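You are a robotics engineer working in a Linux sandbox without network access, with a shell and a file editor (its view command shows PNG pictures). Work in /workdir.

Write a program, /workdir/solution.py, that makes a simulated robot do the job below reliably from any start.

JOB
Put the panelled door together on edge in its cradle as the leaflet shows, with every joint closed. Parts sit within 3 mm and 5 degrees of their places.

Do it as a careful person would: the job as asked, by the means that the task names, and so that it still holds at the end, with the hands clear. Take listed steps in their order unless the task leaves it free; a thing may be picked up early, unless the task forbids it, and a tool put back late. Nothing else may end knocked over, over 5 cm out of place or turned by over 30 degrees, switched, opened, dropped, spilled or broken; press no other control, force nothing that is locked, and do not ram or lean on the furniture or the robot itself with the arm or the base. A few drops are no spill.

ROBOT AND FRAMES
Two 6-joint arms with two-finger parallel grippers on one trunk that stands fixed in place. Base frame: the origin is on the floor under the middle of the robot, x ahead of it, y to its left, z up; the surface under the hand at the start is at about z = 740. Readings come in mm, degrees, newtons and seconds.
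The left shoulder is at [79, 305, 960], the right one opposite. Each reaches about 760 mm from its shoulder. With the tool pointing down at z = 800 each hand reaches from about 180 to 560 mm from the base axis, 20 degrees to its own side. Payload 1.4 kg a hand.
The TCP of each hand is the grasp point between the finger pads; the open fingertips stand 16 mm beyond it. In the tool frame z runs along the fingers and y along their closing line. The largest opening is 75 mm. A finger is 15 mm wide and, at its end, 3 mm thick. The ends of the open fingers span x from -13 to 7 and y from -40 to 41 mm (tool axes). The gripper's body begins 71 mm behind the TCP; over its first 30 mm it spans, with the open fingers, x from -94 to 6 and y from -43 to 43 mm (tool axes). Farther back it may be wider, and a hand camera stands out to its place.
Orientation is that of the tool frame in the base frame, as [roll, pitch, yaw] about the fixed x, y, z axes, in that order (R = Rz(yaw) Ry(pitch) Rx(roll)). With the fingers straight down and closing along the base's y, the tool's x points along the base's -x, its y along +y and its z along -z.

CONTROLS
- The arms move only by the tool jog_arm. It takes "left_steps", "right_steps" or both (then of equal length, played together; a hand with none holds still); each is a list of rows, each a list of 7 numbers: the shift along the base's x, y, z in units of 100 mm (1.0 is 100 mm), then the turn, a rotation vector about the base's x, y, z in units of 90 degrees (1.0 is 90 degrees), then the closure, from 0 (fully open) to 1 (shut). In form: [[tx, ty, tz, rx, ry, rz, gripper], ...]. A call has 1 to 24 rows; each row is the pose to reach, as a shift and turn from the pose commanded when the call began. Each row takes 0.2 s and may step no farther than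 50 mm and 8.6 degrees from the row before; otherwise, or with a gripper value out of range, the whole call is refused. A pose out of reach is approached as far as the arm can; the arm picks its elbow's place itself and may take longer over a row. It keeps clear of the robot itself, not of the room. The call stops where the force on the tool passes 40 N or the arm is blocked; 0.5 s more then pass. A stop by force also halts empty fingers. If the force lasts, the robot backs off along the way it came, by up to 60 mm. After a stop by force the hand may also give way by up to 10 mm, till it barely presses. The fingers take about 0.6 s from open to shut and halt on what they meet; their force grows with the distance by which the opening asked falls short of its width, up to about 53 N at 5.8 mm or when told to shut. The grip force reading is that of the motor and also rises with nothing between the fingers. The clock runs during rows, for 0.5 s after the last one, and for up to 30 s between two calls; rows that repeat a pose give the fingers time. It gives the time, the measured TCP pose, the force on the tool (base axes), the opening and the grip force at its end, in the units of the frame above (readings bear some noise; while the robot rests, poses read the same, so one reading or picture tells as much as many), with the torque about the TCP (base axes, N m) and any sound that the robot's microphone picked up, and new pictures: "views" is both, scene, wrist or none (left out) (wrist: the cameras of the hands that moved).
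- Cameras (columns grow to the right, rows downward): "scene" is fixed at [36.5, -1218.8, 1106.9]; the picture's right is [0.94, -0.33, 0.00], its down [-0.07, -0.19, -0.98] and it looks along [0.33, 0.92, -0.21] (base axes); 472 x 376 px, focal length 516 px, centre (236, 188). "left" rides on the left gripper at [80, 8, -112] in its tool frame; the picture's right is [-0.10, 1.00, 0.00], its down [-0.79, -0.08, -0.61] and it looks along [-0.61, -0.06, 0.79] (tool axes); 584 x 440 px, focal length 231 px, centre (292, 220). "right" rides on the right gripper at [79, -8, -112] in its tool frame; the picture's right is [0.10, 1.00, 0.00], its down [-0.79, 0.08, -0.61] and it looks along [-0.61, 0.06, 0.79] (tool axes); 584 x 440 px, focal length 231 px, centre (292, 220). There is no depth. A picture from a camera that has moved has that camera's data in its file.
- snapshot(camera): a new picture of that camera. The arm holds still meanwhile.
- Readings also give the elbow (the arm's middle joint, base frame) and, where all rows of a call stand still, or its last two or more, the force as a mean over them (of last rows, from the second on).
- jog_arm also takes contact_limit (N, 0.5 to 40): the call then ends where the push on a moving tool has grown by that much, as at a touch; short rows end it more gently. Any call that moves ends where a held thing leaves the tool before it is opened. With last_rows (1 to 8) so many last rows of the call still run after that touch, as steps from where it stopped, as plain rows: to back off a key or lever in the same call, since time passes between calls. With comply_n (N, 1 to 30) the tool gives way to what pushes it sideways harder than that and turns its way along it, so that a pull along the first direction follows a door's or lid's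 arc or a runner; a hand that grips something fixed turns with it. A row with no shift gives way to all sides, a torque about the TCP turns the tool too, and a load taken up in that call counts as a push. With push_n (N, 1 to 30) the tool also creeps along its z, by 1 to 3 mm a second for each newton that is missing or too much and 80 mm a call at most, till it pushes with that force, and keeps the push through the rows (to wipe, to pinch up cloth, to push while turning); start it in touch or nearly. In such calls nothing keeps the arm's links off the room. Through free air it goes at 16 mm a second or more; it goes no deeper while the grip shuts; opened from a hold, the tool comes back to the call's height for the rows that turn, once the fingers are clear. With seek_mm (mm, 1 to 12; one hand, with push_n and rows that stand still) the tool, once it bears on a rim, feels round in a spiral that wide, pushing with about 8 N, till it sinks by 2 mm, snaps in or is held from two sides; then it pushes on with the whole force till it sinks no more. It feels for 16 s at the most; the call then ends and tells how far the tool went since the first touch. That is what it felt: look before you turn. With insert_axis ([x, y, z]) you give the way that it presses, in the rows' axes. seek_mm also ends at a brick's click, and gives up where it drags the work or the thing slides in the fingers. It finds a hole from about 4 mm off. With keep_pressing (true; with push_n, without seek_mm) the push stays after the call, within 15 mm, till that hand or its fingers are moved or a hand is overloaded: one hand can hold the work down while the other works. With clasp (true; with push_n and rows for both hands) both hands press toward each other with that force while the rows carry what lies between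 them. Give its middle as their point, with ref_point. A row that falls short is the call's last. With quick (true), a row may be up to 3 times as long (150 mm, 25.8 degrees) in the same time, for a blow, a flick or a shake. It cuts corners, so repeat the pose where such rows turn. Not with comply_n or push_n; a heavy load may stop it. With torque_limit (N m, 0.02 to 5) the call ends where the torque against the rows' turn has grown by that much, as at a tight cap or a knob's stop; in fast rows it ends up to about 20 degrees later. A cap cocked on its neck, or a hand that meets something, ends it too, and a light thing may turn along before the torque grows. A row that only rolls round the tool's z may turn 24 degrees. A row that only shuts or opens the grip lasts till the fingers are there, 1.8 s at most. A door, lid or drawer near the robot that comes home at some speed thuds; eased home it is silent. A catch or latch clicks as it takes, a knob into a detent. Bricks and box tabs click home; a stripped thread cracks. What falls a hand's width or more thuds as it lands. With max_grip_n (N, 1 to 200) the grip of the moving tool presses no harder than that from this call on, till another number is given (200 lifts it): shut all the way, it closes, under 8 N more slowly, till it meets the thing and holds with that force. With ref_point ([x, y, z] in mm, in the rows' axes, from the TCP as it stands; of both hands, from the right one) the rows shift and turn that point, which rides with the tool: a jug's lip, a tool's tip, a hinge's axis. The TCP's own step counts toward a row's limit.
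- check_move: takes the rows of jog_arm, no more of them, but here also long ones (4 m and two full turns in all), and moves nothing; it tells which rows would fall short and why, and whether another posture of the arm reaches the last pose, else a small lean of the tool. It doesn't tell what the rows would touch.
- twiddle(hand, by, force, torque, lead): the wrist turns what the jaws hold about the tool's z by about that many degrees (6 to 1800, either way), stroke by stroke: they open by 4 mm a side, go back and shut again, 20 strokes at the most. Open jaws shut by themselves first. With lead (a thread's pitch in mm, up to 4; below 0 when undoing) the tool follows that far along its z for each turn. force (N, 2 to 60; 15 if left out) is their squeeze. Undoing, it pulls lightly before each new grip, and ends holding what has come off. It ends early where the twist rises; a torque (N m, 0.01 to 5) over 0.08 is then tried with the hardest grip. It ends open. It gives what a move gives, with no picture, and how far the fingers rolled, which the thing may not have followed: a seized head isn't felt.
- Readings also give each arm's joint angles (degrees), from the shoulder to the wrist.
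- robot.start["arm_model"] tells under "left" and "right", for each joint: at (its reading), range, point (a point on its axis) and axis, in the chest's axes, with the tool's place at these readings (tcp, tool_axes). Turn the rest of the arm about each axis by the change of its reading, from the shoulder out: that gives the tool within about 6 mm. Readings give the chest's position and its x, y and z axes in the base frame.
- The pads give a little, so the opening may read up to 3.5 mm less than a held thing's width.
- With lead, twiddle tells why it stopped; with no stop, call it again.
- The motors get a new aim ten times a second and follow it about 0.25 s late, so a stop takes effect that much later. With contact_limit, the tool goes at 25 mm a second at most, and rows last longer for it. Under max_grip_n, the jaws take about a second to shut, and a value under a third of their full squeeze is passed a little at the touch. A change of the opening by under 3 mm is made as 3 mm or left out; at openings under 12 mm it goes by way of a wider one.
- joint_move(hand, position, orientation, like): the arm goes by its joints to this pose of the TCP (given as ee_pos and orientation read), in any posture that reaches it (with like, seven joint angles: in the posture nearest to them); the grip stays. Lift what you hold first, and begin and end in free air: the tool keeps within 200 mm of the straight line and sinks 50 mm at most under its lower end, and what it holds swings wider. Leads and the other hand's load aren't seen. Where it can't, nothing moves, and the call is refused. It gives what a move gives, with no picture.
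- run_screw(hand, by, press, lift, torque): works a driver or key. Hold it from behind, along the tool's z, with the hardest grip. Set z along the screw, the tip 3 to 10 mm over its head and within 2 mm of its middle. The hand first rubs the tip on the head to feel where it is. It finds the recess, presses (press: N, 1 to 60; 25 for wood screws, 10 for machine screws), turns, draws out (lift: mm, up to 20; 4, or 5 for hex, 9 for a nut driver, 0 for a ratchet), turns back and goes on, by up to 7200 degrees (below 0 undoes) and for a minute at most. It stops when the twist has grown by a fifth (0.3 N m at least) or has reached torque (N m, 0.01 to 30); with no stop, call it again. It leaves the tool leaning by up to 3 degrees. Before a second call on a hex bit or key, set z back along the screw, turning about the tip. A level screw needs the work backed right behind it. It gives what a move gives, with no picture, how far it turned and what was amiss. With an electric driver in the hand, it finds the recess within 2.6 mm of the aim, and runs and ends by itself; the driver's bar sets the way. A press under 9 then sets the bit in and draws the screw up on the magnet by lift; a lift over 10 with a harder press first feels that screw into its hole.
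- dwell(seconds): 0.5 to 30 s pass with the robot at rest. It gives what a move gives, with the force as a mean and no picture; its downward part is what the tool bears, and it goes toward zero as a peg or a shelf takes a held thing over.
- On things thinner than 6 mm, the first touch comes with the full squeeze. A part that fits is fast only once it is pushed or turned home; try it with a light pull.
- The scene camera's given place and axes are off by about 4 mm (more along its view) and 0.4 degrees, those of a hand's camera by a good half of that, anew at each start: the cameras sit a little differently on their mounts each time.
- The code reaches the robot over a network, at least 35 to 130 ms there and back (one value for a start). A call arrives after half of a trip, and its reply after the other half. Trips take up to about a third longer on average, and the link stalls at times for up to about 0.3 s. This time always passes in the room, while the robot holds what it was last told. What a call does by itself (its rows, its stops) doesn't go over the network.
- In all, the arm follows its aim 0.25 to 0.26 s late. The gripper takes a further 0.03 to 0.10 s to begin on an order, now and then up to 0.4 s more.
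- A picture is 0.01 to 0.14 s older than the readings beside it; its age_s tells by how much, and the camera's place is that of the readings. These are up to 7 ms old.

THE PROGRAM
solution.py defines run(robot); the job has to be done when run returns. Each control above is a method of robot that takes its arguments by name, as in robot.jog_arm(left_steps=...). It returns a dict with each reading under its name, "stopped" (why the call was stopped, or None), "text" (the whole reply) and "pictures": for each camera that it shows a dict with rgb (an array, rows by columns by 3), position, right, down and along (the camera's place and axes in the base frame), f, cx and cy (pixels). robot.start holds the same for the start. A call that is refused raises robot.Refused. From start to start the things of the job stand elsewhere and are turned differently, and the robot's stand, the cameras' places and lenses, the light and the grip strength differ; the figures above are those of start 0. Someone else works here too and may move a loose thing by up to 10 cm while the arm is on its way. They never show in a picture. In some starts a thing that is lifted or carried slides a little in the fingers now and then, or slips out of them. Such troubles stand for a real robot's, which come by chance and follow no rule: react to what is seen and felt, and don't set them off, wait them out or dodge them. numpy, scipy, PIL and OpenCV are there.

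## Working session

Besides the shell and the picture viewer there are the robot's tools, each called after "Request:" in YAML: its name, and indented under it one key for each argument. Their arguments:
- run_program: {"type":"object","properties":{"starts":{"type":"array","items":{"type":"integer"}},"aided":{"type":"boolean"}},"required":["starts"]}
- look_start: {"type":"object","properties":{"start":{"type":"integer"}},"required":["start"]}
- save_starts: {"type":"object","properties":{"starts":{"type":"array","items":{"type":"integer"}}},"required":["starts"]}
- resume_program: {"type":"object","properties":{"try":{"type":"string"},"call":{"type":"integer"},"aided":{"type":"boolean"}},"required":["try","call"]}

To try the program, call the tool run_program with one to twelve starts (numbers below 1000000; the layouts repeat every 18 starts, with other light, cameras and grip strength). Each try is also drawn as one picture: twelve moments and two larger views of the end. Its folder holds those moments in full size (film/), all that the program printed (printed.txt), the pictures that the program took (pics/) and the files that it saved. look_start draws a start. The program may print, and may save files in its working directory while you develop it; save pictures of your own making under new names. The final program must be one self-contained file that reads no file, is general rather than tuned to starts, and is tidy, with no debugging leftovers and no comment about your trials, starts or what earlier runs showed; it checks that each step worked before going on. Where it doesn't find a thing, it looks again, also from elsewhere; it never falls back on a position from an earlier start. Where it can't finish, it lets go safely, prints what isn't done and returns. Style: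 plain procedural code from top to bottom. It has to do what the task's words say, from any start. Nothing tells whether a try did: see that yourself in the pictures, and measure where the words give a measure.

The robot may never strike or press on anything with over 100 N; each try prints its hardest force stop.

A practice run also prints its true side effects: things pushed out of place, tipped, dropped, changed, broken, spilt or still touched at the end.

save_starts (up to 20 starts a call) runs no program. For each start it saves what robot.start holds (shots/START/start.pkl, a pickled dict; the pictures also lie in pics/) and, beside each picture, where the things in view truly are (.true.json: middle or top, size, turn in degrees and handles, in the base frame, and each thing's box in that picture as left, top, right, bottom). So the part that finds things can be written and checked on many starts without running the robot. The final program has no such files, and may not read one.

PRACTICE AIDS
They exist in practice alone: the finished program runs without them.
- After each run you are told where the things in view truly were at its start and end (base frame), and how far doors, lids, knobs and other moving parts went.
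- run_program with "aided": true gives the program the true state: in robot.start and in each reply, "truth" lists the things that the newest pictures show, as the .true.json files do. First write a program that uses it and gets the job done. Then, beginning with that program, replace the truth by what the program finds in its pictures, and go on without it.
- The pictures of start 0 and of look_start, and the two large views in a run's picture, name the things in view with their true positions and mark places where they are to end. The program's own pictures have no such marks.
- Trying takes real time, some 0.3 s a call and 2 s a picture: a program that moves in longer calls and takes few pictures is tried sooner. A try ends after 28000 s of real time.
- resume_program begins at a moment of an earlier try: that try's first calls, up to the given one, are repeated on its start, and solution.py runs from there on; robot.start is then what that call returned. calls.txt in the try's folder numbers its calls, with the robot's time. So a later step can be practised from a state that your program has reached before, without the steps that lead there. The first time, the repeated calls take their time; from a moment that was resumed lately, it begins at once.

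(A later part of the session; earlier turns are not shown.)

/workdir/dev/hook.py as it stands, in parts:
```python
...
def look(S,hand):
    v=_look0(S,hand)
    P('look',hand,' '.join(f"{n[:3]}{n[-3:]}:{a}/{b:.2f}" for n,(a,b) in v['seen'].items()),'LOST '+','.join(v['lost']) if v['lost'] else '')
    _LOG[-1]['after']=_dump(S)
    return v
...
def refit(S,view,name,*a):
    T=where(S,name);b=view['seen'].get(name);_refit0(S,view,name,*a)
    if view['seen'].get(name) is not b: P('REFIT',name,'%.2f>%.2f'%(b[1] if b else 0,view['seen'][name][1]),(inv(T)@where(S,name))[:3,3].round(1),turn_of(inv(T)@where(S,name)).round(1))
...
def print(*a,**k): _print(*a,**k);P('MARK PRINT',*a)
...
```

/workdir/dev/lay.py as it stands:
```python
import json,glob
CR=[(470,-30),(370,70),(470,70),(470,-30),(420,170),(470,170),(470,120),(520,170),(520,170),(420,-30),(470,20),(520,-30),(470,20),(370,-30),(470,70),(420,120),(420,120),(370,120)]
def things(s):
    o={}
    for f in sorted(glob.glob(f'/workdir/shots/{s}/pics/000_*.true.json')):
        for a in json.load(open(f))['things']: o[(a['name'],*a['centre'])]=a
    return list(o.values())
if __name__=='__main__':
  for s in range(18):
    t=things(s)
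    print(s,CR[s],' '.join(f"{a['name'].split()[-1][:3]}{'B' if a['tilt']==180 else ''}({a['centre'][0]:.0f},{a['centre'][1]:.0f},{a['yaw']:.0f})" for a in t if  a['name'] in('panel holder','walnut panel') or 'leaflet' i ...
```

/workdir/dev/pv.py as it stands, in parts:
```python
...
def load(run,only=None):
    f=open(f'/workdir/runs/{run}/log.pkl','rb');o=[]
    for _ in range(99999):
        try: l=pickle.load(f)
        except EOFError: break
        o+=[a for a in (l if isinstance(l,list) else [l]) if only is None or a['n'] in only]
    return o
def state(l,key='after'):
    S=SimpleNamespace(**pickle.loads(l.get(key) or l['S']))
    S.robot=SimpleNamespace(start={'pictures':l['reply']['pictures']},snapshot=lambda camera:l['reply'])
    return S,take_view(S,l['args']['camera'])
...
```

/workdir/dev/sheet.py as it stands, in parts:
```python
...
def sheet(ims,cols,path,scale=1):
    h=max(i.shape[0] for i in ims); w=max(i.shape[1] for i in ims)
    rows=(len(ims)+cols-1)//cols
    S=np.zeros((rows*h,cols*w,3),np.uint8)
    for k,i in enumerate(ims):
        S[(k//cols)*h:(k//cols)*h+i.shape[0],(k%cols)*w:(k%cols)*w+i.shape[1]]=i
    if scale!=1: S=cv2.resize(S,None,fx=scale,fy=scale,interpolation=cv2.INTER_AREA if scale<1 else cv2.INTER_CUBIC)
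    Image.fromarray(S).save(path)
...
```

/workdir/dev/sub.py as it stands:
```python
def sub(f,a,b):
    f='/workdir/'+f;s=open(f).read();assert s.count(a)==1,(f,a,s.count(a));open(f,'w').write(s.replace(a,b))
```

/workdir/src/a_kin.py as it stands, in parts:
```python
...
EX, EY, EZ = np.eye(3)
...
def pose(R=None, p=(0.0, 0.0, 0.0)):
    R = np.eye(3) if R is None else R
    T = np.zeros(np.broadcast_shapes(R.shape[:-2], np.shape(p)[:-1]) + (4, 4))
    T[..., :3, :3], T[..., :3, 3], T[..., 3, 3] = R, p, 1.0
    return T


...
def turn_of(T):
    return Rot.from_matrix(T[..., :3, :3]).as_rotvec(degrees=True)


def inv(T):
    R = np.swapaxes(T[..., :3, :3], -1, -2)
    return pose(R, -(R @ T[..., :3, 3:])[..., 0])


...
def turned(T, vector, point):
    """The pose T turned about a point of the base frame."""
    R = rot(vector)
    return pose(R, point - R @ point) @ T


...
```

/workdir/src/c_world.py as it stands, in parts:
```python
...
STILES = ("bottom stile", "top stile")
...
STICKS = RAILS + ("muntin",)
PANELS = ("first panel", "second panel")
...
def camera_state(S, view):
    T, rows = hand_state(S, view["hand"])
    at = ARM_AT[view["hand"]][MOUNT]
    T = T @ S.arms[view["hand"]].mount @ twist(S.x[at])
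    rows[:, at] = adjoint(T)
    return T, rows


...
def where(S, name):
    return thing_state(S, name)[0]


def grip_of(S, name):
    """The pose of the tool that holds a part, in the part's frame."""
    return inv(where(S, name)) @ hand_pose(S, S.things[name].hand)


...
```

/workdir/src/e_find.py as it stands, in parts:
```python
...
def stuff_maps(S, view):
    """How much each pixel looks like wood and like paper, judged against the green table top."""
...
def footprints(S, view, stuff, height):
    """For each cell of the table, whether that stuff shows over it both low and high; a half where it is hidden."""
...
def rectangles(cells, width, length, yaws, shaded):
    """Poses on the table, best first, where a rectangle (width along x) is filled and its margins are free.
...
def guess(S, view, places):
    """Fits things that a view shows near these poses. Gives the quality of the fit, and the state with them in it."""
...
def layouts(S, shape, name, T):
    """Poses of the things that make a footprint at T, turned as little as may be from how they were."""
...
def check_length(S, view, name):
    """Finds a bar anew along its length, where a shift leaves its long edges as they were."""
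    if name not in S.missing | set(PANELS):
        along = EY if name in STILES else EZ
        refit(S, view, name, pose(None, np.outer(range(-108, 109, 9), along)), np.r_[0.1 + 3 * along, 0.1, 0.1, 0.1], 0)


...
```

```bash
cd /workdir && cat dev/base.py | head -30; cat > dev/t78_mk.py <<'EOF'
exec(open('/workdir/dev/pv.py').read().split("if __name__")[0])
import glob,re
cases=[]
for f in sorted(sum([glob.glob(f'/workdir/runs/{p}/out.txt') for p in ('040*','044*','049*')],[])):
    L=open(f).read().split('\n');want={}
    for i,l in enumerate(L):
        m=re.match(r'\[(\d+)\] REFIT (.*?) ([\d.]+)>([\d.]+) \[(.*?)\] \[(.*?)\]',l)
        if not m or 'panel' in m[2] or m[2] in('cradle','holder'): continue
        d=[float(x) for x in m[5].split()];t=[float(x) for x in m[6].split()]
        al=d[1] if 'stile' in m[2] else d[2]
        if np.linalg.norm(d)>3 or np.linalg.norm(t)>1.5: want[int(m[1])]=m[2]
    run=f.split('/')[3]
    if not want: continue
    for l in load(run,set(want)):
        if l['name']!='snapshot': continue
        S=SimpleNamespace(**pickle.loads(l['S']))
        if not S.things[want[l['n']]].hand: continue
        cases.append((run,l['n'],want[l['n']],l))
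pickle.dump(cases,open('/workdir/dev/grip_cases.pkl','wb'));print(len(cases))
EOF
timeout 550 python3 dev/t78_mk.py
```

```text
import pickle,json,sys,time,glob,os
sys.path.insert(0,'/workdir/dev');from sheet import sheet
from lay import CR,things
for _f in sorted(glob.glob('/workdir/src/*.py')): exec(compile(open(_f).read(),_f,'exec'))
np.set_printoptions(precision=2,suppress=True,linewidth=200)
def truth_world(s,ts=None):
    W={'cradle':pose(None,(*CR[s%18],740))};n={'rail':0,'panel':0};A=rot(-90*EZ)
    for t in ts or things(s%18):
        R=rot(t['yaw']*EZ);c=t['centre']
        if t['name']=='ash stile': W['top stile' if t['tilt']>90 else 'bottom stile']=pose(R@A,c)
        if t['name']=='ash muntin': W['muntin']=pose(R@rot(90*EX)@A,c)
        if t['name']=='ash rail':
            T=pose(R@rot(90*EX)@A,c)
            if T[1,1]<0: T=T@pose(rot(180*EZ))
            W[('first','second')[n['rail']]+' rail']=T;n['rail']+=1
        if t['name']=='walnut panel': W[('first','second')[n['panel']]+' panel']=pose(R@A,c);n['panel']+=1
    if 'second panel' in W:
        a,b=W['first panel'],W['second panel'];W['holder']=pose(a[:3,:3],(*(a[:2,3]+b[:2,3])/2,740))
    return W
def overlay(S,view,names=None,s=2,gam=.8):
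    C=camera_state(S,view)[0];order=list(S.things)
    ed=visible_edges(view,scene_from(S,view,C),[order.index(n) for n in names or order],4)
    im=cv2.resize((255*(view['rgb']/255)**gam).astype('u1'),None,fx=s,fy=s,interpolation=cv2.INTER_CUBIC)
    if len(ed['uv']):
        pl,st=edge_profiles(view,ed,4);q=nearest_edges(pl,st,.9)[1][:,(pl.shape[1]-1)//2]
        for uv,k in zip(ed['uv'],q): cv2.circle(im,tuple(np.round(((uv+.5)*s-.5)*16).astype(int)),12,(0,255,255) if k>.3 else (255,0,0),-1,cv2.LINE_AA,4)
    return np.ascontiguousarray(im[::-1,::-1])
79
```

```bash
cd /workdir && cat > dev/t78.py <<'EOF'
exec(open('/workdir/dev/base.py').read())
cases=pickle.load(open('/workdir/dev/grip_cases.pkl','rb'))
cg0=check_grip
def cg1(S, view, name):
    G, eye = grip_of(S, name), (inv(where(S, name)) @ camera_state(S, view)[0])[:3, 3]
    closing, along = np.abs(G[:3, 1]).round(), EY if name in STILES else EZ
    shifts = [s * along for s in (-24, -12, 12, 24) if name in PANELS] + [s * np.cross(closing, along) for s in (-10,-5, 0,5, 10)]
    turns = [turned(pose(), angle * closing, G[:3, 3]) for angle in (-25, -16, -8,-3,3, 8, 16, 25)]
    refit(S, view, name, [*pose(None, np.array(shifts)), *turns], np.r_[4 - 3.8 * closing, 0.3 + 3 * closing])
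    check_length(S, view, name)
def cg2(S, view, name):
    G, eye = grip_of(S, name), (inv(where(S, name)) @ camera_state(S, view)[0])[:3, 3]
    closing, along = np.abs(G[:3, 1]).round(), EY if name in STILES else EZ
    shifts = [s * along for s in (-24, -12, 12, 24) if name in PANELS] + [s * np.cross(closing, along) for s in (-10,-5, 0,5, 10)]
    turns = [turned(pose(), angle * closing, G[:3, 3]) for angle in (-25, -16, -8,-3,3, 8, 16, 25)]
    refit(S, view, name, [*pose(None, np.array(shifts)), *turns], np.r_[4 - 3.8 * closing-3*along, 0.3 + 3 * closing])
    check_length(S, view, name)
for run,n,name,l in cases:
    o=[]
    for cg in [globals()[a] for a in sys.argv[1:]]:
        check_grip=cg
        S=SimpleNamespace(**pickle.loads(l['S']));S.robot=SimpleNamespace(snapshot=lambda camera:l['reply'])
        G=grip_of(S,name);v=look(S,l['args']['camera']);D=G@inv(grip_of(S,name))
        al=1 if name in STILES else 2;d=D[:3,3]
        o.append('%+4.0f %3.0f %3.0f° %3d/%.2f'%(d[al],np.linalg.norm(np.delete(d,al)),np.linalg.norm(turn_of(D)),*v['seen'].get(name,(0,0))))
    print(run[-3:],'%4d'%n,name[:3]+name[-3:],'own' if l['args']['camera']==S.things[name].hand else 'oth',' | '.join(o),flush=True)
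EOF
timeout 570 python3 dev/t78.py cg0 cg1 cg2
```

```text
120   53 botile oth  +20   0   0° 168/0.69 |  +20   0   0° 168/0.69 |  +20   0   0° 168/0.69
120  450 topile own   -0   1   3°  70/0.91 |   -0   1   3°  70/0.91 |   -0   1   3°  70/0.92
120  451 topile oth  +12   1   1° 134/0.55 |  +12   1   0° 134/0.54 |   -1   1   0° 134/0.44
123   84 botile own  -10   2   2° 178/0.57 |   -2   0   5° 175/0.64 |   -2   0   5° 175/0.64
123   89 botile own +108   7   2° 162/0.56 |   -0   0   6° 174/0.63 |   -0   0   6° 174/0.63
123  141 firail oth   -1   5   4° 111/0.47 |   -1   5   4° 110/0.52 |   +0   5   4° 110/0.52
124  154 secail own   +2   3   4°  34/0.46 |   +2   2   1°  36/0.55 |   +2   3   1°  36/0.54
124  339 topile oth   +1   0   2° 117/0.63 |   +1   0   2° 117/0.63 |   +1   0   2° 117/0.63
124  343 topile oth   +1   0   2° 114/0.63 |   +1   0   2° 118/0.62 |   +1   0   2° 115/0.63
124  347 topile oth   +0   0   3° 119/0.63 |   -0   0   3° 120/0.62 |   -0   0   3° 120/0.62
124  351 topile oth   +1   1   3° 123/0.61 |   +1   1   3° 123/0.61 |   +1   1   3° 124/0.60
125  228 muntin own   -0   2   5°  93/0.61 |   -0   2   5°  92/0.62 |   -0   2   5°  94/0.62
125  608 topile own   +9   1   3°  77/0.75 |   +0   1   4°  77/0.74 |   +0   1   4°  77/0.74
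125  609 topile oth  +25   0   0° 114/0.53 |  +25   0   0° 114/0.53 |  +25   0   0° 114/0.53
125  623 topile own  +96   7   3°  72/0.71 |   +0   1   4°  78/0.73 |   +0   1   4°  78/0.73
125  624 topile oth  +23   0   0° 114/0.53 |  +23   0   0° 114/0.53 |  +23   0   0° 114/0.53
125  643 topile own  -27   1   3°  77/0.69 |   -0   1   4°  79/0.74 |   -0   1   4°  79/0.74
129  166 secail own   +0   0   0°  39/0.47 |   +0   0   0°  39/0.47 |   +0   0   0°  39/0.47
129  167 secail oth   -1   7   5°  70/0.66 |   -1   7   5°  70/0.66 |   -1   7   5°  69/0.66
130  211 muntin own   +1   4   3°  77/0.71 |   +0   4   4°  76/0.72 |   +0   4   4°  77/0.72
131  189 muntin oth   +0   2   1° 179/0.52 |   +0   2   1° 179/0.52 |   +0   2   1° 179/0.52
131  192 muntin own   +1   5   1°  82/0.69 |   +1   4   1°  82/0.69 |   +1   4   1°  84/0.68
132   67 botile oth   -1   0   1° 153/0.64 |   -1   0   1° 156/0.68 |   -1   0   1° 156/0.68
132  453 topile own  -18   0   2°  70/0.80 |   +0   0   2°  70/0.87 |   -0   0   3°  71/0.86
132  486 topile oth  +16   0   1° 133/0.63 |   -1   0   1° 135/0.53 |   -1   0   1° 135/0.53
133  122 firail own   +1   4   6°  74/0.72 |   +1   4   6°  74/0.74 |   +1   4   7°  73/0.75
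133  583 topile oth  -10   0   0° 225/0.63 |   +0   0   0° 226/0.61 |   -0   0   0° 226/0.61
133  605 topile oth   +5   0   0° 103/0.59 |   +5   0   0° 103/0.59 |   +5   0   0° 103/0.59
134  163 firail oth   +1   1   2° 240/0.56 |   +1   1   2° 240/0.57 |   +0   0   0° 270/0.47
134  189 firail oth   +0   1   2° 247/0.53 |   +0   1   3° 249/0.55 |   +0   1   3° 251/0.55
134  200 firail oth   -9   2   0° 161/0.52 |   +2   2   0° 175/0.52 |   +1   2   0° 175/0.55
134  202 firail own   +8   3   0° 124/0.38 |   +8   3   0° 124/0.38 |   +8   3   0° 124/0.38
134  206 firail oth   +1   0   2° 247/0.53 |   +1   0   2° 245/0.55 |   +1   0   2° 248/0.55
134  228 firail oth  -16   3   0° 210/0.48 |   +3   3   1° 202/0.51 |   +3   3   1° 204/0.49
134  232 firail oth  +17   4   2° 248/0.52 |   -0   4   2° 267/0.50 |   -0   4   2° 269/0.51
134  273 firail oth   +6   6   1° 239/0.43 |   +6   6   2° 238/0.44 |   -0   1   0° 243/0.31
134  278 firail oth  +18   2   1° 231/0.38 |  +18   2   1° 231/0.38 |  +18   2   1° 231/0.38
134  303 firail oth   -0  24  16°  61/0.72 |   -0  24  16°  61/0.72 |   -0  24  16°  61/0.72
134  313 firail oth   +0  13   4° 219/0.53 |   +0  13   4° 219/0.53 |   +3  13   4° 220/0.54
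134  317 firail oth  -18   0   2° 214/0.57 |  -18   0   2° 214/0.57 |  -18   0   2° 214/0.57
137  202 muntin own   +0   3   4° 101/0.59 |   +0   3   4° 101/0.59 |   +0   3   4° 101/0.59
138   82 botile oth   -0   1   1° 170/0.66 |   -0   1   1° 168/0.66 |   -0   1   1° 168/0.66
139  513 topile own   +2   1   2°  77/0.78 |   +0   0   3°  78/0.82 |   +0   0   3°  76/0.83
139  518 topile own   +1   1   2°  74/0.69 |   +1   0   3°  74/0.72 |   -0   0   3°  75/0.72
139  599 topile oth   +8   0   0° 119/0.65 |   +8   0   0° 119/0.65 |   +0   0   0° 122/0.55
141  691 topile own   +9   2   2°  77/0.85 |   -0   0   3°  77/0.90 |   -0   0   3°  77/0.90
141  706 topile own  +63   5   2°  76/0.81 |   -0   0   3°  78/0.92 |   -0   0   3°  77/0.93
141  707 topile oth  -63   1   2° 156/0.49 |  -63   1   2° 156/0.49 |  -63   1   2° 156/0.49
142   74 botile own  -19   2   2° 179/0.54 |   -0   1   5° 173/0.62 |   -0   1   5° 173/0.62
142   75 botile oth  +18   2   2° 124/0.64 |   +9   2   2° 122/0.61 |   +1   2   2° 123/0.58
142   79 botile own   -9   2   2° 174/0.57 |   -0   1   5° 172/0.64 |   -0   1   5° 172/0.64
142   80 botile oth   +9   2   3° 110/0.68 |   +9   2   3° 110/0.68 |   +9   2   3° 110/0.67
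143   76 botile own   -0   0   5° 208/0.62 |   -0   1   4° 211/0.62 |   -0   1   4° 211/0.62
143   81 botile own   -9   2   2° 207/0.58 |   -1   0   5° 207/0.64 |   -1   0   5° 207/0.64
143   82 botile oth   +9   2   3°  46/0.61 |   +9   2   2°  46/0.62 |   +8   2   2°  46/0.63
143  282 muntin own   +0   1   3°  65/0.65 |   +0   1   3°  66/0.64 |   +0   1   3°  67/0.63
144  412 firail own  -15   2   1°  47/0.63 |   -0   0   2°  37/0.62 |   -0   0   3°  37/0.62
144  429 firail own  +14   1   0°  47/0.57 |  +14   1   0°  47/0.57 |  +14   1   0°  47/0.57
145   73 botile own   -0   1   5° 175/0.51 |   -0   1   5° 175/0.51 |   -0   1   5° 175/0.51
145   78 botile own   -9   2   2° 173/0.45 |   -0   1   5° 175/0.52 |   -1   0   5° 175/0.52
145   79 botile oth  +10   1   3° 118/0.63 |  +10   1   3° 117/0.63 |  +10   1   3° 116/0.61
151   57 botile oth   +7   0   1° 180/0.69 |   +7   0   0° 179/0.70 |   +7   0   1° 180/0.69
151  704 topile own  +45   1   1°  26/0.78 |   +0   4   5°  49/0.63 |   +0   6   1°  28/0.70
151  705 topile oth  -45   1   1° 117/0.54 |  -45   1   1° 117/0.54 |  -45   1   1° 117/0.54
151  717 topile own   -0   0   0°   1/0.00 |   -0   0   0°   1/0.00 |   -0   0   0°   1/0.00
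151  718 topile oth  +17   0   0° 116/0.57 |  +17   0   0° 116/0.57 |  +17   0   0° 116/0.57
152  179 firail own   +1   6   7°  87/0.68 |   +1   6   6°  87/0.71 |   +1   6   6°  87/0.70
152  237 secail oth   -0   1   1°  77/0.61 |   -0   1   1°  77/0.61 |   -0   1   1°  77/0.61
152  241 secail own  -10   2   1°  80/0.74 |   -9   2   2°  92/0.74 |   -9   2   3°  93/0.70
153  103 firail oth   -1   7   7°  88/0.65 |   -1   7   7°  88/0.65 |   -1   7   7°  88/0.65
153  606 topile own   -1   5   0° 112/0.79 |   +1   5   0° 113/0.81 |   -0   5   0° 112/0.80
153  607 topile oth  -24   0   0° 136/0.55 |  -24   0   0° 136/0.55 |  -24   0   0° 136/0.55
153  634 topile own  -27   0   2°  74/0.80 |   +0   1   3°  75/0.85 |   +0   1   3°  76/0.86
153  670 topile own  +10   0   0° 109/0.60 |  +10   0   0° 109/0.60 |  +10   0   0° 109/0.60
153 1302 topile oth  +18   2   1°  55/0.55 |  +18   2   1°  55/0.55 |  +18   2   1°  55/0.55
153 1304 topile own   -9   2   0°  39/0.61 |   +0   3   0°  39/0.63 |   -0   3   0°  40/0.64
154  167 secail oth   -6   0   0°  34/0.50 |   -5   7   6°  36/0.58 |   -4   9   8°  41/0.53
154  220 muntin own  -81   1   2°  87/0.41 |  -81   1   2°  87/0.41 |  -81   1   2°  87/0.41
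154  222 muntin oth   +5  17  15° 115/0.64 |   +5  17  15° 115/0.64 |   +5  17  15° 115/0.65
```

```bash
cd /workdir && python3 - <<'EOF'
s=open('dev/t78.py').read()
s=s.replace("for run,n,name,l in cases:","""def cg3(S, view, name):
    G = grip_of(S, name)
    closing, along = np.abs(G[:3, 1]).round(), EY if name in STILES else EZ
    sigma = np.r_[4 - 3.8 * closing, 0.3 + 3 * closing]
    turns = [turned(pose(), angle * closing, G[:3, 3]) for angle in (-25, -16, -8, -3, 3, 8, 16, 25)]
    refit(S, view, name, [*pose(None, np.outer((-10, -5, 0, 5, 10), np.cross(closing, along))), *turns], sigma)
    check_length(S, view, name)
    refit(S, view, name, pose(None, np.outer((-24, -12, 12, 24), along)), sigma)
for run,n,name,l in cases:""")
s=s.replace("    print(run[-3:]","    if abs(float(o[0].split()[0])-float(o[1].split()[0]))>3: print(run[-3:]")
open('dev/t78.py','w').write(s)
EOF
timeout 570 python3 dev/t78.py cg1 cg3
```

```text
132  486 topile oth   -1   0   1° 135/0.53 |  +16   0   1° 133/0.63
```

```bash
cd /workdir && for r in 144 154; do grep -E 'MARK|TRACE|STOP|CHECK' runs/049_start$r/out.txt | cut -c1-200; done
```

```text
[146] MARK tracked second rail False [627. -43. 750.] [ 1.  0. -0.] 
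[203] MARK tracked muntin True [ 331. -333.  750.] [-1.    0.07  0.  ] 
[259] MARK PRINT Trying again: I can't find the second rail.
[259] TRACE survey:1210 < find_missing:1228 < inspect:1235 < sort_sticks:1267 < fetch:1935 < run:2346
[325] MARK tracked second rail True [ 332. -415.  750.] [ 1.   -0.01  0.  ] 
[331] MARK sorted t=867.5 cpu=218 real=844 checks=191
[345] MARK fetched bottom stile t=894.0 cpu=222 real=858 checks=200
[388] MARK checked 1 0.1/0.1 t=963.5 cpu=233 real=911 checks=231
[391] MARK sorted t=975.1 cpu=233 real=914 checks=234
[401] MARK fetched first rail t=991.1 cpu=236 real=924 checks=239
[419] STOPPED stopped in row 16 (right hand): the arm was blocked; the commanded pose is now the measured one
[423] STOPPED stopped in row 17 (right hand): the arm was blocked; the commanded pose is now the measured one
[451] MARK checked 2 -0.7/-0.7 t=1095.0 cpu=259 real=1018 checks=265
[456] MARK sorted t=1107.8 cpu=259 real=1021 checks=268
[466] MARK fetched second rail t=1124.0 cpu=262 real=1032 checks=273
[483] MARK handed t=1164.8 cpu=268 real=1060 checks=284
[510] MARK checked 3 -0.7/-0.7 t=1214.2 cpu=271 real=1097 checks=297
[513] MARK sorted t=1225.7 cpu=271 real=1099 checks=300
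[530] MARK tracked muntin True [ 327. -267.  750.] [1. 0. 0.] 
[530] MARK sorted t=1269.8 cpu=289 real=1131 checks=309
[539] MARK fetched muntin t=1293.6 cpu=291 real=1141 checks=313
[558] STOPPED stopped in row 16 (right hand): the arm was blocked; the commanded pose is now the measured one
[566] MARK checked 4 0.1/0.1 t=1356.5 cpu=304 real=1193 checks=328
[571] MARK sorted t=1370.7 cpu=304 real=1197 checks=331
[591] MARK freed True [ 558.55 -339.56  739.98] [-23.5   -1.46 116.1 ]
[592] MARK fetched first panel t=1416.0 cpu=307 real=1217 checks=346
[794] MARK checked 5 -2.5/-2.5 t=1650.7 cpu=318 real=1383 checks=522
[798] MARK sorted t=1666.3 cpu=319 real=1388 checks=525
[819] MARK freed True [ 557.48 -339.63  740.12] [ 25.28  -0.18 113.1 ]
[820] MARK fetched second panel t=1721.6 cpu=321 real=1410 checks=541
[865] MARK checked 6 -0.8/-0.7 t=1777.2 cpu=324 real=1450 checks=570
[868] MARK sorted t=1790.8 cpu=324 real=1453 checks=573
[879] MARK fetched top stile t=1809.4 cpu=327 real=1463 checks=579
[907] MARK checked 7 0.5/0.2 t=1861.2 cpu=340 real=1527 checks=597
[910] MARK PRINT The door is together.
[910] MARK end t=1874.7 cpu=340 real=1531 checks=600
[27] MARK sorted t=57.2 cpu=6 real=41 checks=16
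[31] MARK sorted t=69.0 cpu=8 real=55 checks=18
[37] MARK sorted t=85.8 cpu=10 real=68 checks=22
[49] MARK fetched bottom stile t=111.8 cpu=13 real=89 checks=29
[96] MARK checked 1 -0.0/-0.0 t=187.4 cpu=29 real=187 checks=62
[99] MARK sorted t=199.3 cpu=29 real=191 checks=65
[110] MARK fetched first rail t=221.0 cpu=32 real=210 checks=71
[127] MARK handed t=257.7 cpu=34 real=242 checks=82
[149] MARK checked 2 -0.4/-0.4 t=300.0 cpu=37 real=284 checks=94
[152] MARK sorted t=311.8 cpu=37 real=287 checks=97
[161] MARK fetched second rail t=325.9 cpu=40 real=297 checks=101
[179] MARK handed t=367.8 cpu=45 real=339 checks=113
[201] MARK checked 3 0.2/0.2 t=411.0 cpu=48 real=381 checks=125
[205] MARK sorted t=427.5 cpu=48 real=387 checks=129
[217] MARK fetched muntin t=445.6 cpu=51 real=401 checks=136
[222] MARK PRINT Trying again: the muntin doesn't sit in the hand as planned.
[222] TRACE put_in:2251 < run:2350
[230] MARK fetched muntin t=478.5 cpu=59 real=450 checks=144
[252] MARK checked 4 1.0/1.0 t=520.0 cpu=64 real=493 checks=156
[256] MARK sorted t=533.3 cpu=64 real=497 checks=160
[274] MARK freed True [ 595.89 -229.4   739.67] [-30.59   3.24 110.36]
[275] MARK fetched first panel t=572.6 cpu=67 real=525 checks=173
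[376] MARK PRINT Trying again: the left hand can't reach there.
[376] TRACE postures:826 < poke:2118 < enter:2191 < put_in:2252 < run:2350
[384] MARK fetched first panel t=705.0 cpu=74 real=650 checks=271
[391] MARK PRINT Trying again: the left hand can't reach there.
[391] TRACE postures:826 < bear:860 < press:2005 < creep:2024 < creep:2464 < coax_panel:2157 < enter:2199 < put_in:2252 < run:2350
[399] MARK fetched first panel t=736.4 cpu=78 real=683 checks=279
[417] MARK handed t=781.8 cpu=82 real=715 checks=290
[486] MARK checked 5 -0.1/-0.1 t=862.5 cpu=86 real=789 checks=343
[489] MARK sorted t=876.1 cpu=86 real=793 checks=346
[510] MARK turn second panel 24.897693569629517
[510] MARK sorted t=922.2 cpu=95 real=821 checks=355
[527] MARK freed True [ 603.03 -239.33  739.87] [ 27.42  -3.51 119.34]
[528] MARK fetched second panel t=974.7 cpu=106 real=853 checks=367
[631] MARK checked 6 -0.2/-0.2 t=1116.1 cpu=115 real=963 checks=436
[635] MARK sorted t=1130.1 cpu=115 real=967 checks=440
[645] MARK fetched top stile t=1146.7 cpu=118 real=977 checks=445
[675] MARK checked 7 -0.0/0.2 t=1191.1 cpu=121 real=1021 checks=465
[679] MARK PRINT The door is together.
[679] MARK end t=1204.7 cpu=122 real=1024 checks=469
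```

```bash
cd /workdir && python3 - <<'EOF'
exec(open('dev/sub.py').read())
sub('src/e_find.py','''    check_length(S, view, name)
    closing, along = np.abs(G[:3, 1]).round(), EY if name in STILES else EZ
    shifts = [s * along for s in (-24, -12, 0, 12, 24)] + [s * np.cross(closing, along) for s in (-10, 10)]
    turns = [turned(pose(), angle * closing, G[:3, 3]) for angle in (-25, -16, -8, 8, 16, 25)]
    refit(S, view, name, [*pose(None, np.array(shifts)), *turns], np.r_[4 - 3.8 * closing, 0.3 + 3 * closing])
''','''    closing, along = np.abs(G[:3, 1]).round(), EY if name in STILES else EZ
    sigma = np.r_[4 - 3.8 * closing, 0.3 + 3 * closing]
    lengthwise = [pose(None, s * along) for s in (-24, -12, 12, 24)]
    crosswise = [pose(None, s * np.cross(closing, along)) for s in (-10, -5, 0, 5, 10)]
    crosswise += [turned(pose(), angle * closing, G[:3, 3]) for angle in (-25, -16, -8, -3, 3, 8, 16, 25)]
    if name in PANELS:
        refit(S, view, name, crosswise + lengthwise, sigma)
    else:
        refit(S, view, name, crosswise, sigma)
        check_length(S, view, name)
        refit(S, view, name, lengthwise, sigma)
''')
EOF
sed -n 1,75p runs/049_start144/out.txt | cut -c1-170; awk '/^\[40[0-9]\]|^\[4[1-5][0-9]\]/' runs/049_start144/out.txt | grep -v ' move ' | cut -c1-190
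```

```text
[4] look left  
[6] look left cradle:194/0.76 botile:97/0.73 
[8] look left cradle:259/0.76 botile:130/0.69 
[10] look left cradle:140/0.76 botile:77/0.78 holder:26/0.83 firnel:30/0.61 secnel:20/0.49 
[13] look right cradle:168/0.79 botile:144/0.72 holder:21/0.84 firnel:17/0.34 secnel:26/0.50 firail:78/0.68 
[15] look right cradle:230/0.78 botile:142/0.69 holder:49/0.82 firnel:41/0.34 secnel:44/0.48 firail:60/0.64 
[17] look right cradle:249/0.78 botile:138/0.76 holder:65/0.81 firnel:39/0.74 secnel:38/0.51 topile:78/0.66 
[19] look right cradle:120/0.80 botile:68/0.71 holder:36/0.86 firnel:13/0.50 secnel:34/0.84 topile:55/0.70 firail:52/0.73 
[22] look right  LOST muntin
[26] look right cradle:219/0.79 botile:219/0.86 topile:16/0.84 
[28] look left cradle:40/0.72 botile:275/0.74 topile:120/0.71 
[30] look right cradle:95/0.80 botile:7/1.04 holder:54/0.83 firnel:90/0.34 secnel:90/0.49 topile:25/0.65 firail:81/0.65 
[34] look left botile:11/0.42 topile:127/0.54 
[36] look left cradle:30/0.78 botile:75/0.69 topile:84/0.55 
[38] look left botile:172/0.75 topile:41/0.52 
[40] look left cradle:225/0.76 botile:85/0.73 holder:33/0.75 firnel:20/0.34 secnel:24/0.51 topile:55/0.67 LOST first rail
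[43] look right cradle:62/0.78 botile:12/0.67 holder:54/0.83 firnel:64/0.44 secnel:50/0.33 firail:53/0.63 
[45] look right cradle:83/0.68 botile:86/0.69 holder:62/0.83 firnel:68/0.41 secnel:51/0.47 
[47] look right cradle:10/0.93 botile:217/0.82 holder:45/0.80 firnel:44/0.82 secnel:30/0.54 
[49] look right cradle:218/0.73 botile:95/0.73 holder:29/0.82 firnel:12/0.85 secnel:10/0.43 topile:6/0.80 firail:87/0.43 
[53] look left cradle:213/0.81 botile:278/0.71 holder:44/0.74 firnel:30/0.42 secnel:52/0.43 firail:43/0.44 
[55] look right cradle:107/0.79 holder:44/0.71 firnel:89/0.46 secnel:59/0.40 firail:77/0.62 
[57] look left cradle:201/0.79 botile:273/0.65 holder:10/0.64 secnel:33/0.42 
[62] look left cradle:172/0.79 botile:88/0.77 holder:15/0.74 topile:70/0.55 
[64] look left cradle:195/0.78 botile:89/0.78 holder:45/0.79 firnel:54/0.35 secnel:40/0.52 topile:100/0.61 firail:22/0.30 
[66] look left cradle:222/0.78 botile:140/0.75 holder:42/0.75 firnel:53/0.44 secnel:38/0.62 topile:25/0.62 firail:123/0.35 
[68] look left cradle:110/0.77 botile:87/0.76 holder:3/0.98 topile:82/0.59 firail:76/0.41 
[71] look right cradle:183/0.77 botile:100/0.64 holder:29/0.81 firnel:24/0.39 secnel:39/0.44 firail:73/0.58 
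[73] look right cradle:199/0.80 botile:121/0.60 holder:49/0.83 firnel:40/0.33 secnel:32/0.46 topile:41/0.72 firail:64/0.65 
[75] look right cradle:190/0.72 botile:138/0.74 holder:30/0.82 firnel:40/0.77 secnel:38/0.51 topile:93/0.61 muntin:1/0.00 
[77] look right cradle:103/0.83 botile:97/0.65 holder:44/0.86 firnel:57/0.66 secnel:38/0.51 topile:33/0.67 firail:53/0.50 muntin:9/0.10 secail:5/0.30 
[80] look right cradle:211/0.76 botile:101/0.44 topile:46/0.60 firail:214/0.56 LOST second rail
[80] inspected first rail 0.10 [-1.  0. -0.]
[82] look left cradle:41/0.98 botile:222/0.70 topile:82/0.75 LOST muntin,second rail
[84] look left cradle:60/0.82 botile:161/0.68 topile:85/0.71 LOST second rail
[86] look left cradle:127/0.63 botile:220/0.74 topile:105/0.76 LOST second rail
[88] look right cradle:104/0.77 botile:210/0.70 holder:56/0.62 firnel:60/0.30 secnel:64/0.43 topile:5/0.90 
[90] look left cradle:152/0.67 botile:230/0.70 topile:133/0.74 
[92] look right cradle:140/0.77 botile:266/0.74 holder:64/0.70 firnel:81/0.29 secnel:60/0.41 
[95] look left cradle:177/0.82 botile:218/0.76 holder:27/0.78 firnel:9/0.26 secnel:19/0.38 
[97] look right cradle:266/0.67 botile:155/0.71 topile:34/0.77 firail:52/0.76 
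[99] look right cradle:281/0.70 botile:173/0.71 topile:27/0.86 firail:101/0.69 
[99] best second rail 4 [760. 172. 810.] [ 0.29 -0.41 -0.87] q0.38
[101] look left cradle:137/0.73 botile:81/0.56 holder:4/0.48 firnel:6/0.37 secnel:10/0.33 firail:3/0.00 
[104] look left topile:61/0.70 
[104] best second rail 6 [807. 189. 767.] [-0.99  0.16  0.03] q0.16
[106] look left  
[108] look left  
[108] best second rail 8 [735.  50. 789.] [ 0.42  0.91 -0.02] q0.21
[110] look right cradle:224/0.81 botile:178/0.78 holder:4/0.38 topile:112/0.78 
[112] look left cradle:162/0.72 botile:165/0.68 holder:37/0.70 firnel:29/0.36 secnel:6/0.27 firail:27/0.39 
[114] look right cradle:227/0.79 botile:91/0.63 topile:7/0.76 
[116] look left cradle:240/0.76 botile:187/0.77 holder:5/0.71 firail:49/0.53 
[116] best second rail 4 [ 418. -267.  776.] [ 0.91  0.01 -0.42] q0.12
[119] look right cradle:41/0.96 botile:88/0.75 holder:70/0.66 firnel:48/0.29 secnel:47/0.57 firail:21/0.64 
[122] look right cradle:159/0.76 botile:82/0.72 holder:32/0.72 firnel:59/0.69 topile:45/0.76 firail:211/0.62 
[122] best second rail 6 [ 350. -341.  743.] [-0.96 -0.29 -0.01] q0.30
[124] look right cradle:35/0.88 holder:46/0.85 firnel:7/0.80 topile:3/1.05 firail:107/0.54 
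[126] look right cradle:126/0.87 botile:114/0.69 holder:15/0.74 topile:2/1.00 firail:128/0.49 
[126] best second rail 8 [ 331. -335.  749.] [-0.99 -0.16 -0.  ] q0.44
[129] look right cradle:180/0.79 botile:187/0.73 holder:47/0.87 firnel:12/0.91 firail:85/0.71 
[131] look left cradle:220/0.67 botile:138/0.66 holder:25/0.75 firnel:24/0.40 secnel:35/0.44 topile:37/0.65 firail:38/0.66 
[134] look right cradle:175/0.76 botile:57/0.64 holder:23/0.88 firnel:45/0.62 topile:32/0.80 firail:109/0.44 
[136] look right cradle:180/0.68 botile:108/0.64 holder:2/0.86 firnel:37/0.55 topile:39/0.75 firail:102/0.35 
[136] best second rail 4 [ 331. -335.  749.] [ 0.98 -0.21  0.  ] q0.43
[139] look right  
[142] look right cradle:100/0.73 botile:45/0.51 holder:119/0.81 firnel:95/0.66 secnel:86/0.60 topile:33/0.60 firail:134/0.64 
[142] best second rail 6 [ 331. -333.  750.] [ 1.    0.03 -0.01] q0.34
[144] look right cradle:135/0.80 botile:94/0.46 holder:18/0.93 topile:48/0.69 firail:153/0.59 
[146] look right cradle:96/0.64 botile:25/0.62 holder:62/0.82 firnel:28/0.86 topile:5/0.95 firail:141/0.58 
[146] best second rail 8 [ 331. -333.  750.] [ 1.    0.02 -0.  ] q0.33
[146] MARK tracked second rail False [627. -43. 750.] [ 1.  0. -0.] 
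[148] look left cradle:171/0.84 botile:125/0.63 holder:42/0.76 firnel:51/0.32 secnel:18/0.58 firail:23/0.60 
[150] look left cradle:151/0.77 botile:129/0.66 holder:6/0.58 topile:49/0.53 firail:38/0.49 
[152] look right cradle:145/0.86 botile:220/0.73 topile:69/0.82 
[401] look right cradle:80/0.84 botile:160/0.70 holder:6/1.05 firnel:3/0.50 firail:48/0.44 muntin:170/0.57 secail:120/0.53 
[401] MARK fetched first rail t=991.1 cpu=236 real=924 checks=239
[404] look right cradle:10/0.91 botile:222/0.70 topile:36/0.71 firail:49/0.65 
[406] look left cradle:180/0.67 botile:103/0.59 holder:33/0.58 firnel:19/0.65 secnel:2/0.24 firail:90/0.37 muntin:8/0.78 secail:3/0.66 
[407] poke [0.  0.6 0.  0.  0.  0. ] d=-0.2 2.9 17.9 t=0.3 -0.0 0.1 F=-1 1 2 w=35.5
[408] look right cradle:76/0.65 botile:239/0.58 topile:36/0.73 firail:48/0.66 
[409] look left cradle:175/0.49 botile:83/0.51 holder:17/0.37 firnel:10/0.70 firail:96/0.48 muntin:9/0.70 secail:3/0.68 
[409]    watch d=-2.2 5.9 18.9 t=0.6 -0.0 0.5 F=-1 1 2 w=35.5 
[410] press [ 0. -0. -3.] d=-3.2 0.5 15.0 t=-0.5 0.5 0.2 F=-1 -3 2 w=35.5
[410] rub [ 1.24 -3.27 -0.  ] 2.5
[411] press [-0. -0. -7.] d=-3.3 -0.8 0.6 t=-0.6 1.3 0.4 F=3 6 2 w=35.5
[412] REFIT first rail 0.49>0.63 [  1.9  -0.  -14.5] [ 0.3  0.7 -0. ]
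[412] look right cradle:136/0.56 botile:275/0.54 topile:36/0.72 firail:47/0.63 
[413] look left cradle:172/0.64 botile:74/0.47 holder:17/0.39 firnel:3/0.51 firail:90/0.35 muntin:7/0.82 secail:3/0.73 
[413]    watch d=-0.4 -0.6 -14.1 t=0.1 0.2 0.3 F=3 6 2 w=35.5 
[413] TRIAL first rail True
[414] press [ 0.  0. -4.] d=-2.0 -0.1 -13.9 t=-0.2 0.7 0.5 F=3 1 -3 w=35.5
[415] press [ -0.  -0. -12.] d=-4.2 -0.4 -15.7 t=-0.6 1.5 0.6 F=2 1 5 w=35.5
[416] press [ 0.  0. -2.] d=-4.6 -0.2 -15.4 t=-0.6 1.5 0.7 F=4 5 -3 w=35.5
[417] look right cradle:140/0.53 botile:259/0.53 topile:39/0.74 firail:49/0.62 
[418] look left cradle:168/0.66 holder:17/0.42 firnel:4/0.44 firail:95/0.30 muntin:7/0.84 secail:3/0.66 LOST bottom stile
[418]    watch d=-0.5 -0.8 -14.0 t=-0.0 0.3 0.3 F=4 5 -3 w=35.5 
[419] STOPPED stopped in row 16 (right hand): the arm was blocked; the commanded pose is now the measured one
[419] press [ -0.  -0. -18.] d=-5.4 -0.7 -16.4 t=-0.6 1.6 0.4 F=-0 -2 1 w=35.5
[420] press [ 0.  0. -2.] d=-5.0 -0.2 -15.1 t=-0.5 1.5 0.4 F=4 4 -2 w=35.5
[421] look right cradle:139/0.59 botile:258/0.61 topile:39/0.75 firail:47/0.61 
[422] look left cradle:169/0.59 botile:68/0.52 holder:17/0.42 firnel:4/0.42 firail:91/0.31 muntin:7/0.80 secail:3/0.69 
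[422]    watch d=-0.2 -0.7 -13.8 t=-0.1 -0.3 0.0 F=4 4 -2 w=35.5 
[423] STOPPED stopped in row 17 (right hand): the arm was blocked; the commanded pose is now the measured one
[423] press [ -0.  -0. -24.] d=-7.1 -0.2 -16.8 t=-0.5 2.2 0.4 F=0 -0 2 w=35.5
[424] press [ 0.  0. -2.] d=-5.5 0.9 -14.5 t=0.0 1.7 0.4 F=3 6 -2 w=35.5
[425] look right cradle:141/0.60 botile:261/0.61 topile:41/0.75 firail:47/0.58 
[426] look left cradle:168/0.62 botile:67/0.51 holder:17/0.42 firnel:4/0.60 firail:89/0.36 muntin:7/0.82 secail:3/0.70 
[426]    watch d=-0.2 -0.6 -13.8 t=0.2 -0.5 0.1 F=3 6 -2 w=35.5 
[427] press [0. 0. 0.] d=-8.3 -7.4 13.1 t=-1.9 1.5 0.5 F=-0 -1 -4 w=35.5
[427]    watch d=-8.3 -7.4 13.1 t=-1.9 1.5 0.5 F=-0 -1 -4 w=35.5 
[428] press [0. 0. 3.] d=-4.3 -1.3 34.5 t=1.3 -0.6 0.1 F=4 6 -2 w=35.5
[429] REFIT first rail 0.35>0.57 [ 1.3  0.2 14.7] [-0.2  0.1  0. ]
[429] look right cradle:11/0.86 botile:236/0.72 topile:37/0.74 firail:47/0.57 
[430] look left cradle:168/0.63 botile:104/0.59 holder:38/0.60 firnel:17/0.67 secnel:23/0.51 firail:87/0.51 muntin:7/0.81 secail:3/0.71 
[430]    watch d=-3.7 -2.4 49.6 t=1.2 -0.8 0.0 F=4 6 -2 w=35.5 
[432] look right cradle:38/0.78 botile:266/0.68 topile:45/0.73 firail:47/0.64 
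[434] look left cradle:164/0.69 botile:112/0.58 holder:23/0.64 firnel:9/0.77 firail:89/0.38 secail:1/0.68 
[435] poke [0.  0.6 0.  0.  0.  0. ] d=-1.1 5.9 18.9 t=0.6 0.0 0.7 F=-1 1 3 w=35.5
[436] look right cradle:84/0.69 botile:233/0.64 topile:48/0.77 firail:46/0.69 
[437] look left cradle:163/0.68 botile:99/0.58 holder:11/0.55 firail:91/0.42 secail:2/0.76 
[437]    watch d=-2.3 6.9 18.6 t=0.6 0.0 1.0 F=-1 1 3 w=35.5 
[438] press [ 0. -0. -3.] d=-2.7 2.0 14.3 t=-0.2 0.4 0.6 F=-1 -3 2 w=35.5
[438] rub [ 1.1  -3.32 -0.  ] 2.5
[439] press [-0. -0. -7.] d=-3.3 0.1 0.2 t=-0.6 1.1 0.4 F=3 5 4 w=35.5
[440] look right cradle:143/0.61 botile:275/0.69 topile:43/0.78 firail:35/0.60 
[441] look left cradle:134/0.65 botile:50/0.48 firail:82/0.29 
[441]    watch d=-0.3 -0.9 0.4 t=-0.4 -0.4 0.3 F=3 5 4 w=35.5 
[441] TRIAL first rail True
[442] press [ 0.  0. -4.] d=-1.4 -0.4 -0.0 t=-0.5 0.0 0.4 F=-4 -6 5 w=35.5
[443] press [ -0.  -0. -12.] d=-1.1 0.7 -0.8 t=-0.5 0.3 0.2 F=-4 -3 15 w=35.5
[444] press [ 0.  0. -2.] d=-1.3 -0.4 -1.5 t=-0.6 0.5 0.1 F=1 3 4 w=35.5
[445] look right cradle:142/0.59 botile:276/0.64 topile:41/0.81 firail:35/0.64 
[446] look left cradle:138/0.64 botile:57/0.52 firail:84/0.36 
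[446]    watch d=0.3 -0.4 -0.1 t=-0.2 0.1 0.0 F=1 3 4 w=35.5 
[451] look right cradle:249/0.79 botile:213/0.70 holder:53/0.76 firnel:34/0.58 secnel:33/0.65 firail:194/0.49 muntin:81/0.57 secail:18/0.48 
[451] MARK checked 2 -0.7/-0.7 t=1095.0 cpu=259 real=1018 checks=265
[456] MARK sorted t=1107.8 cpu=259 real=1021 checks=268
[456] plan second rail rl c6.4 p-0,25 dir1/65 h0
[459] look right cradle:114/0.77 botile:25/0.70 holder:3/0.61 firnel:8/0.80 muntin:136/0.52 secail:96/0.70 
```

```bash
cd /workdir && python3 dev/pv.py 049_start144 13,15,17,19,22,30,71,77,122 3 0.9
```

```text
(no output)
```

View /workdir/dev/s.png

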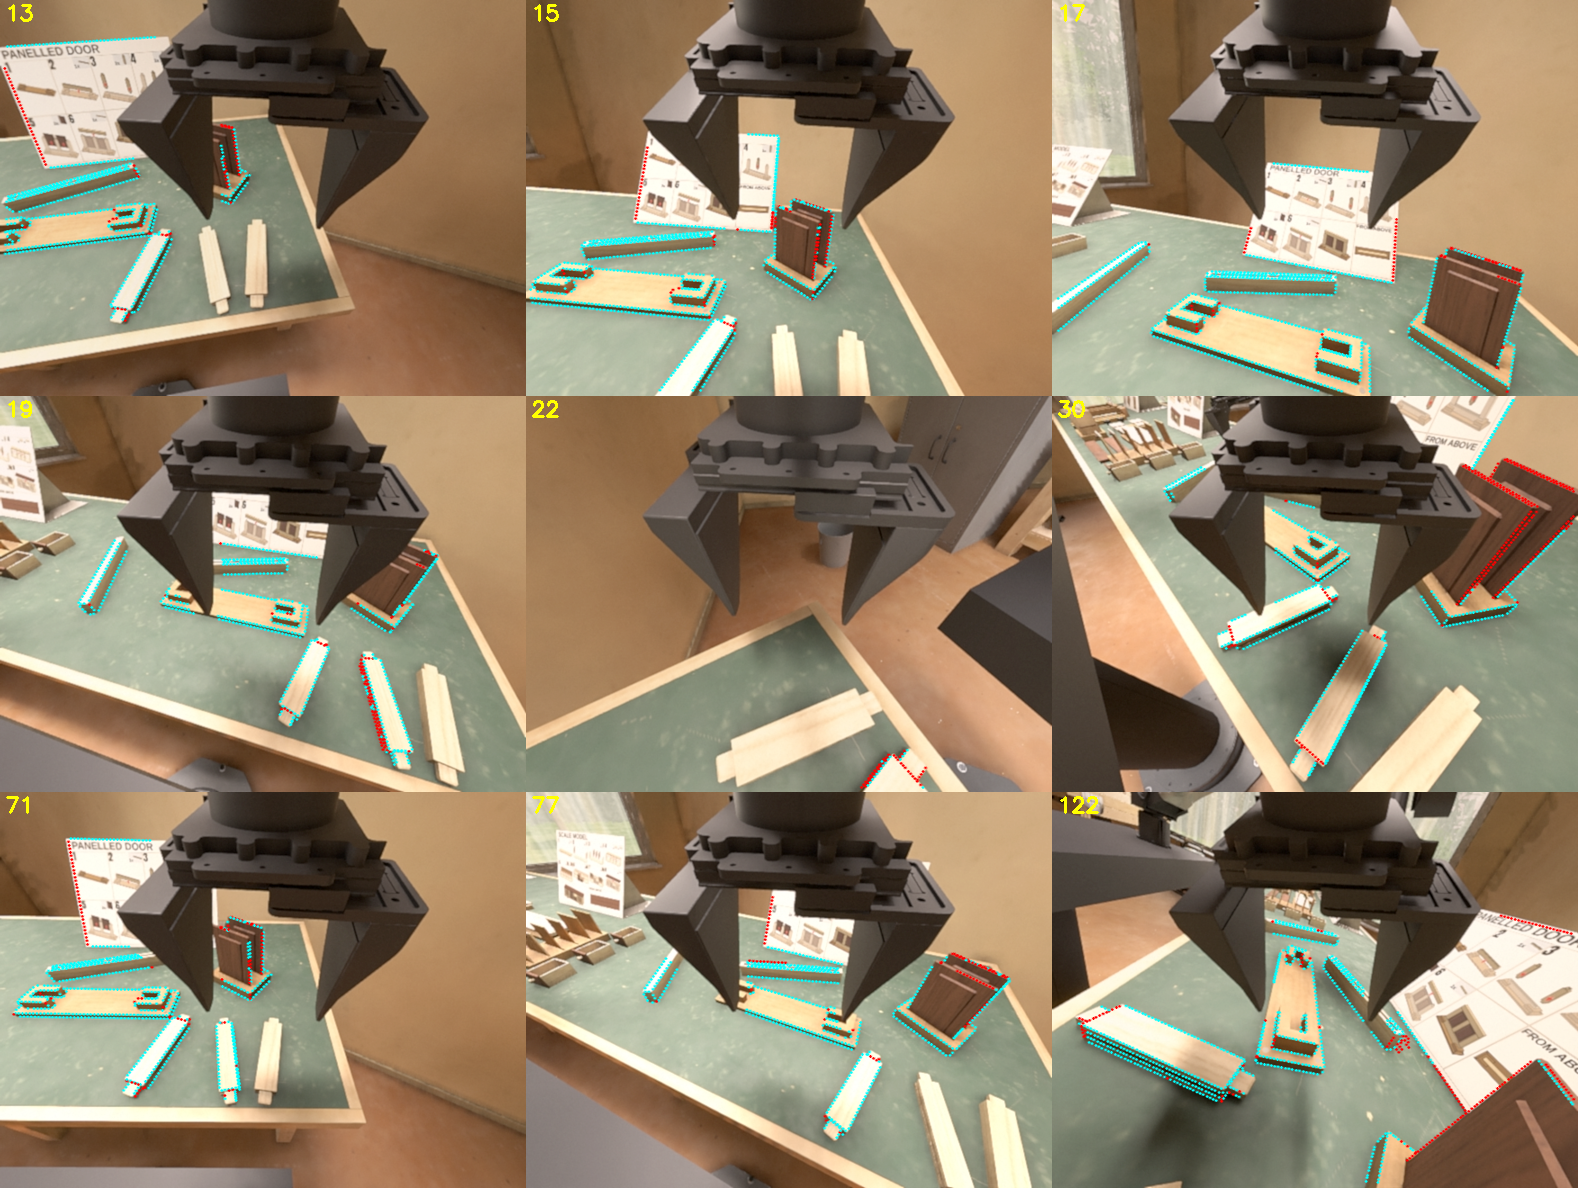

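```bash
cd /workdir && cat > dev/t79.py <<'EOF'
exec(open('/workdir/dev/pv.py').read().split("if __name__")[0])
ns=[int(a) for a in sys.argv[2].split(',')];ims=[]
for l in load(sys.argv[1],set(ns)):
    S,v=state(l);m=stuff_maps(S,v)
    rgb=cv2.GaussianBlur(v["rgb"],(0,0),0.6);red=(rgb[...,0]-rgb[...,1])/(rgb.sum(-1)+30)
    ims+=[np.ascontiguousarray(np.dstack([m['wood']*255]*3).astype('u1')[::-1,::-1]),np.ascontiguousarray(cv2.applyColorMap(np.clip(128+red*2000,0,255).astype('u1'),cv2.COLORMAP_JET)[::-1,::-1,::-1])]
    S.missing=S.missing|set(STICKS)
    for sc,T in rectangles(footprints(S,v,'wood',19),34,172,range(0,180,5),False):
        print(l['n'],'%.2f'%sc,T[:2,3].round(),['%.2f'%guess(S,v,layouts(S,'stick',n,T))[0] for n in ('first rail','muntin')])
sheet(ims,4,'/workdir/dev/s.png')
EOF
python3 dev/t79.py 049_start144 13,19,22,30,71,77
```

```text
13 0.82 [ 340. -209.] ['0.64', '0.34']
13 0.55 [629. -23.] ['0.58', '0.00']
13 0.52 [ 340. -420.] ['0.71', '0.59']
13 0.51 [ 337. -338.] ['0.32', '0.56']
19 0.68 [ 340. -334.] ['0.23', '0.35']
19 0.63 [ 340. -209.] ['0.65', '0.40']
19 0.62 [ 344. -419.] ['0.38', '0.28']
19 0.50 [631. -29.] ['0.00', '0.00']
22 0.55 [ 343. -417.] ['0.46', '0.28']
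30 0.53 [ 346. -331.] ['0.59', '0.97']
30 0.52 [ 335. -416.] ['0.29', '0.20']
30 0.51 [422. 359.] ['0.00', '0.00']
71 0.55 [593.  98.] ['0.00', '0.00']
```

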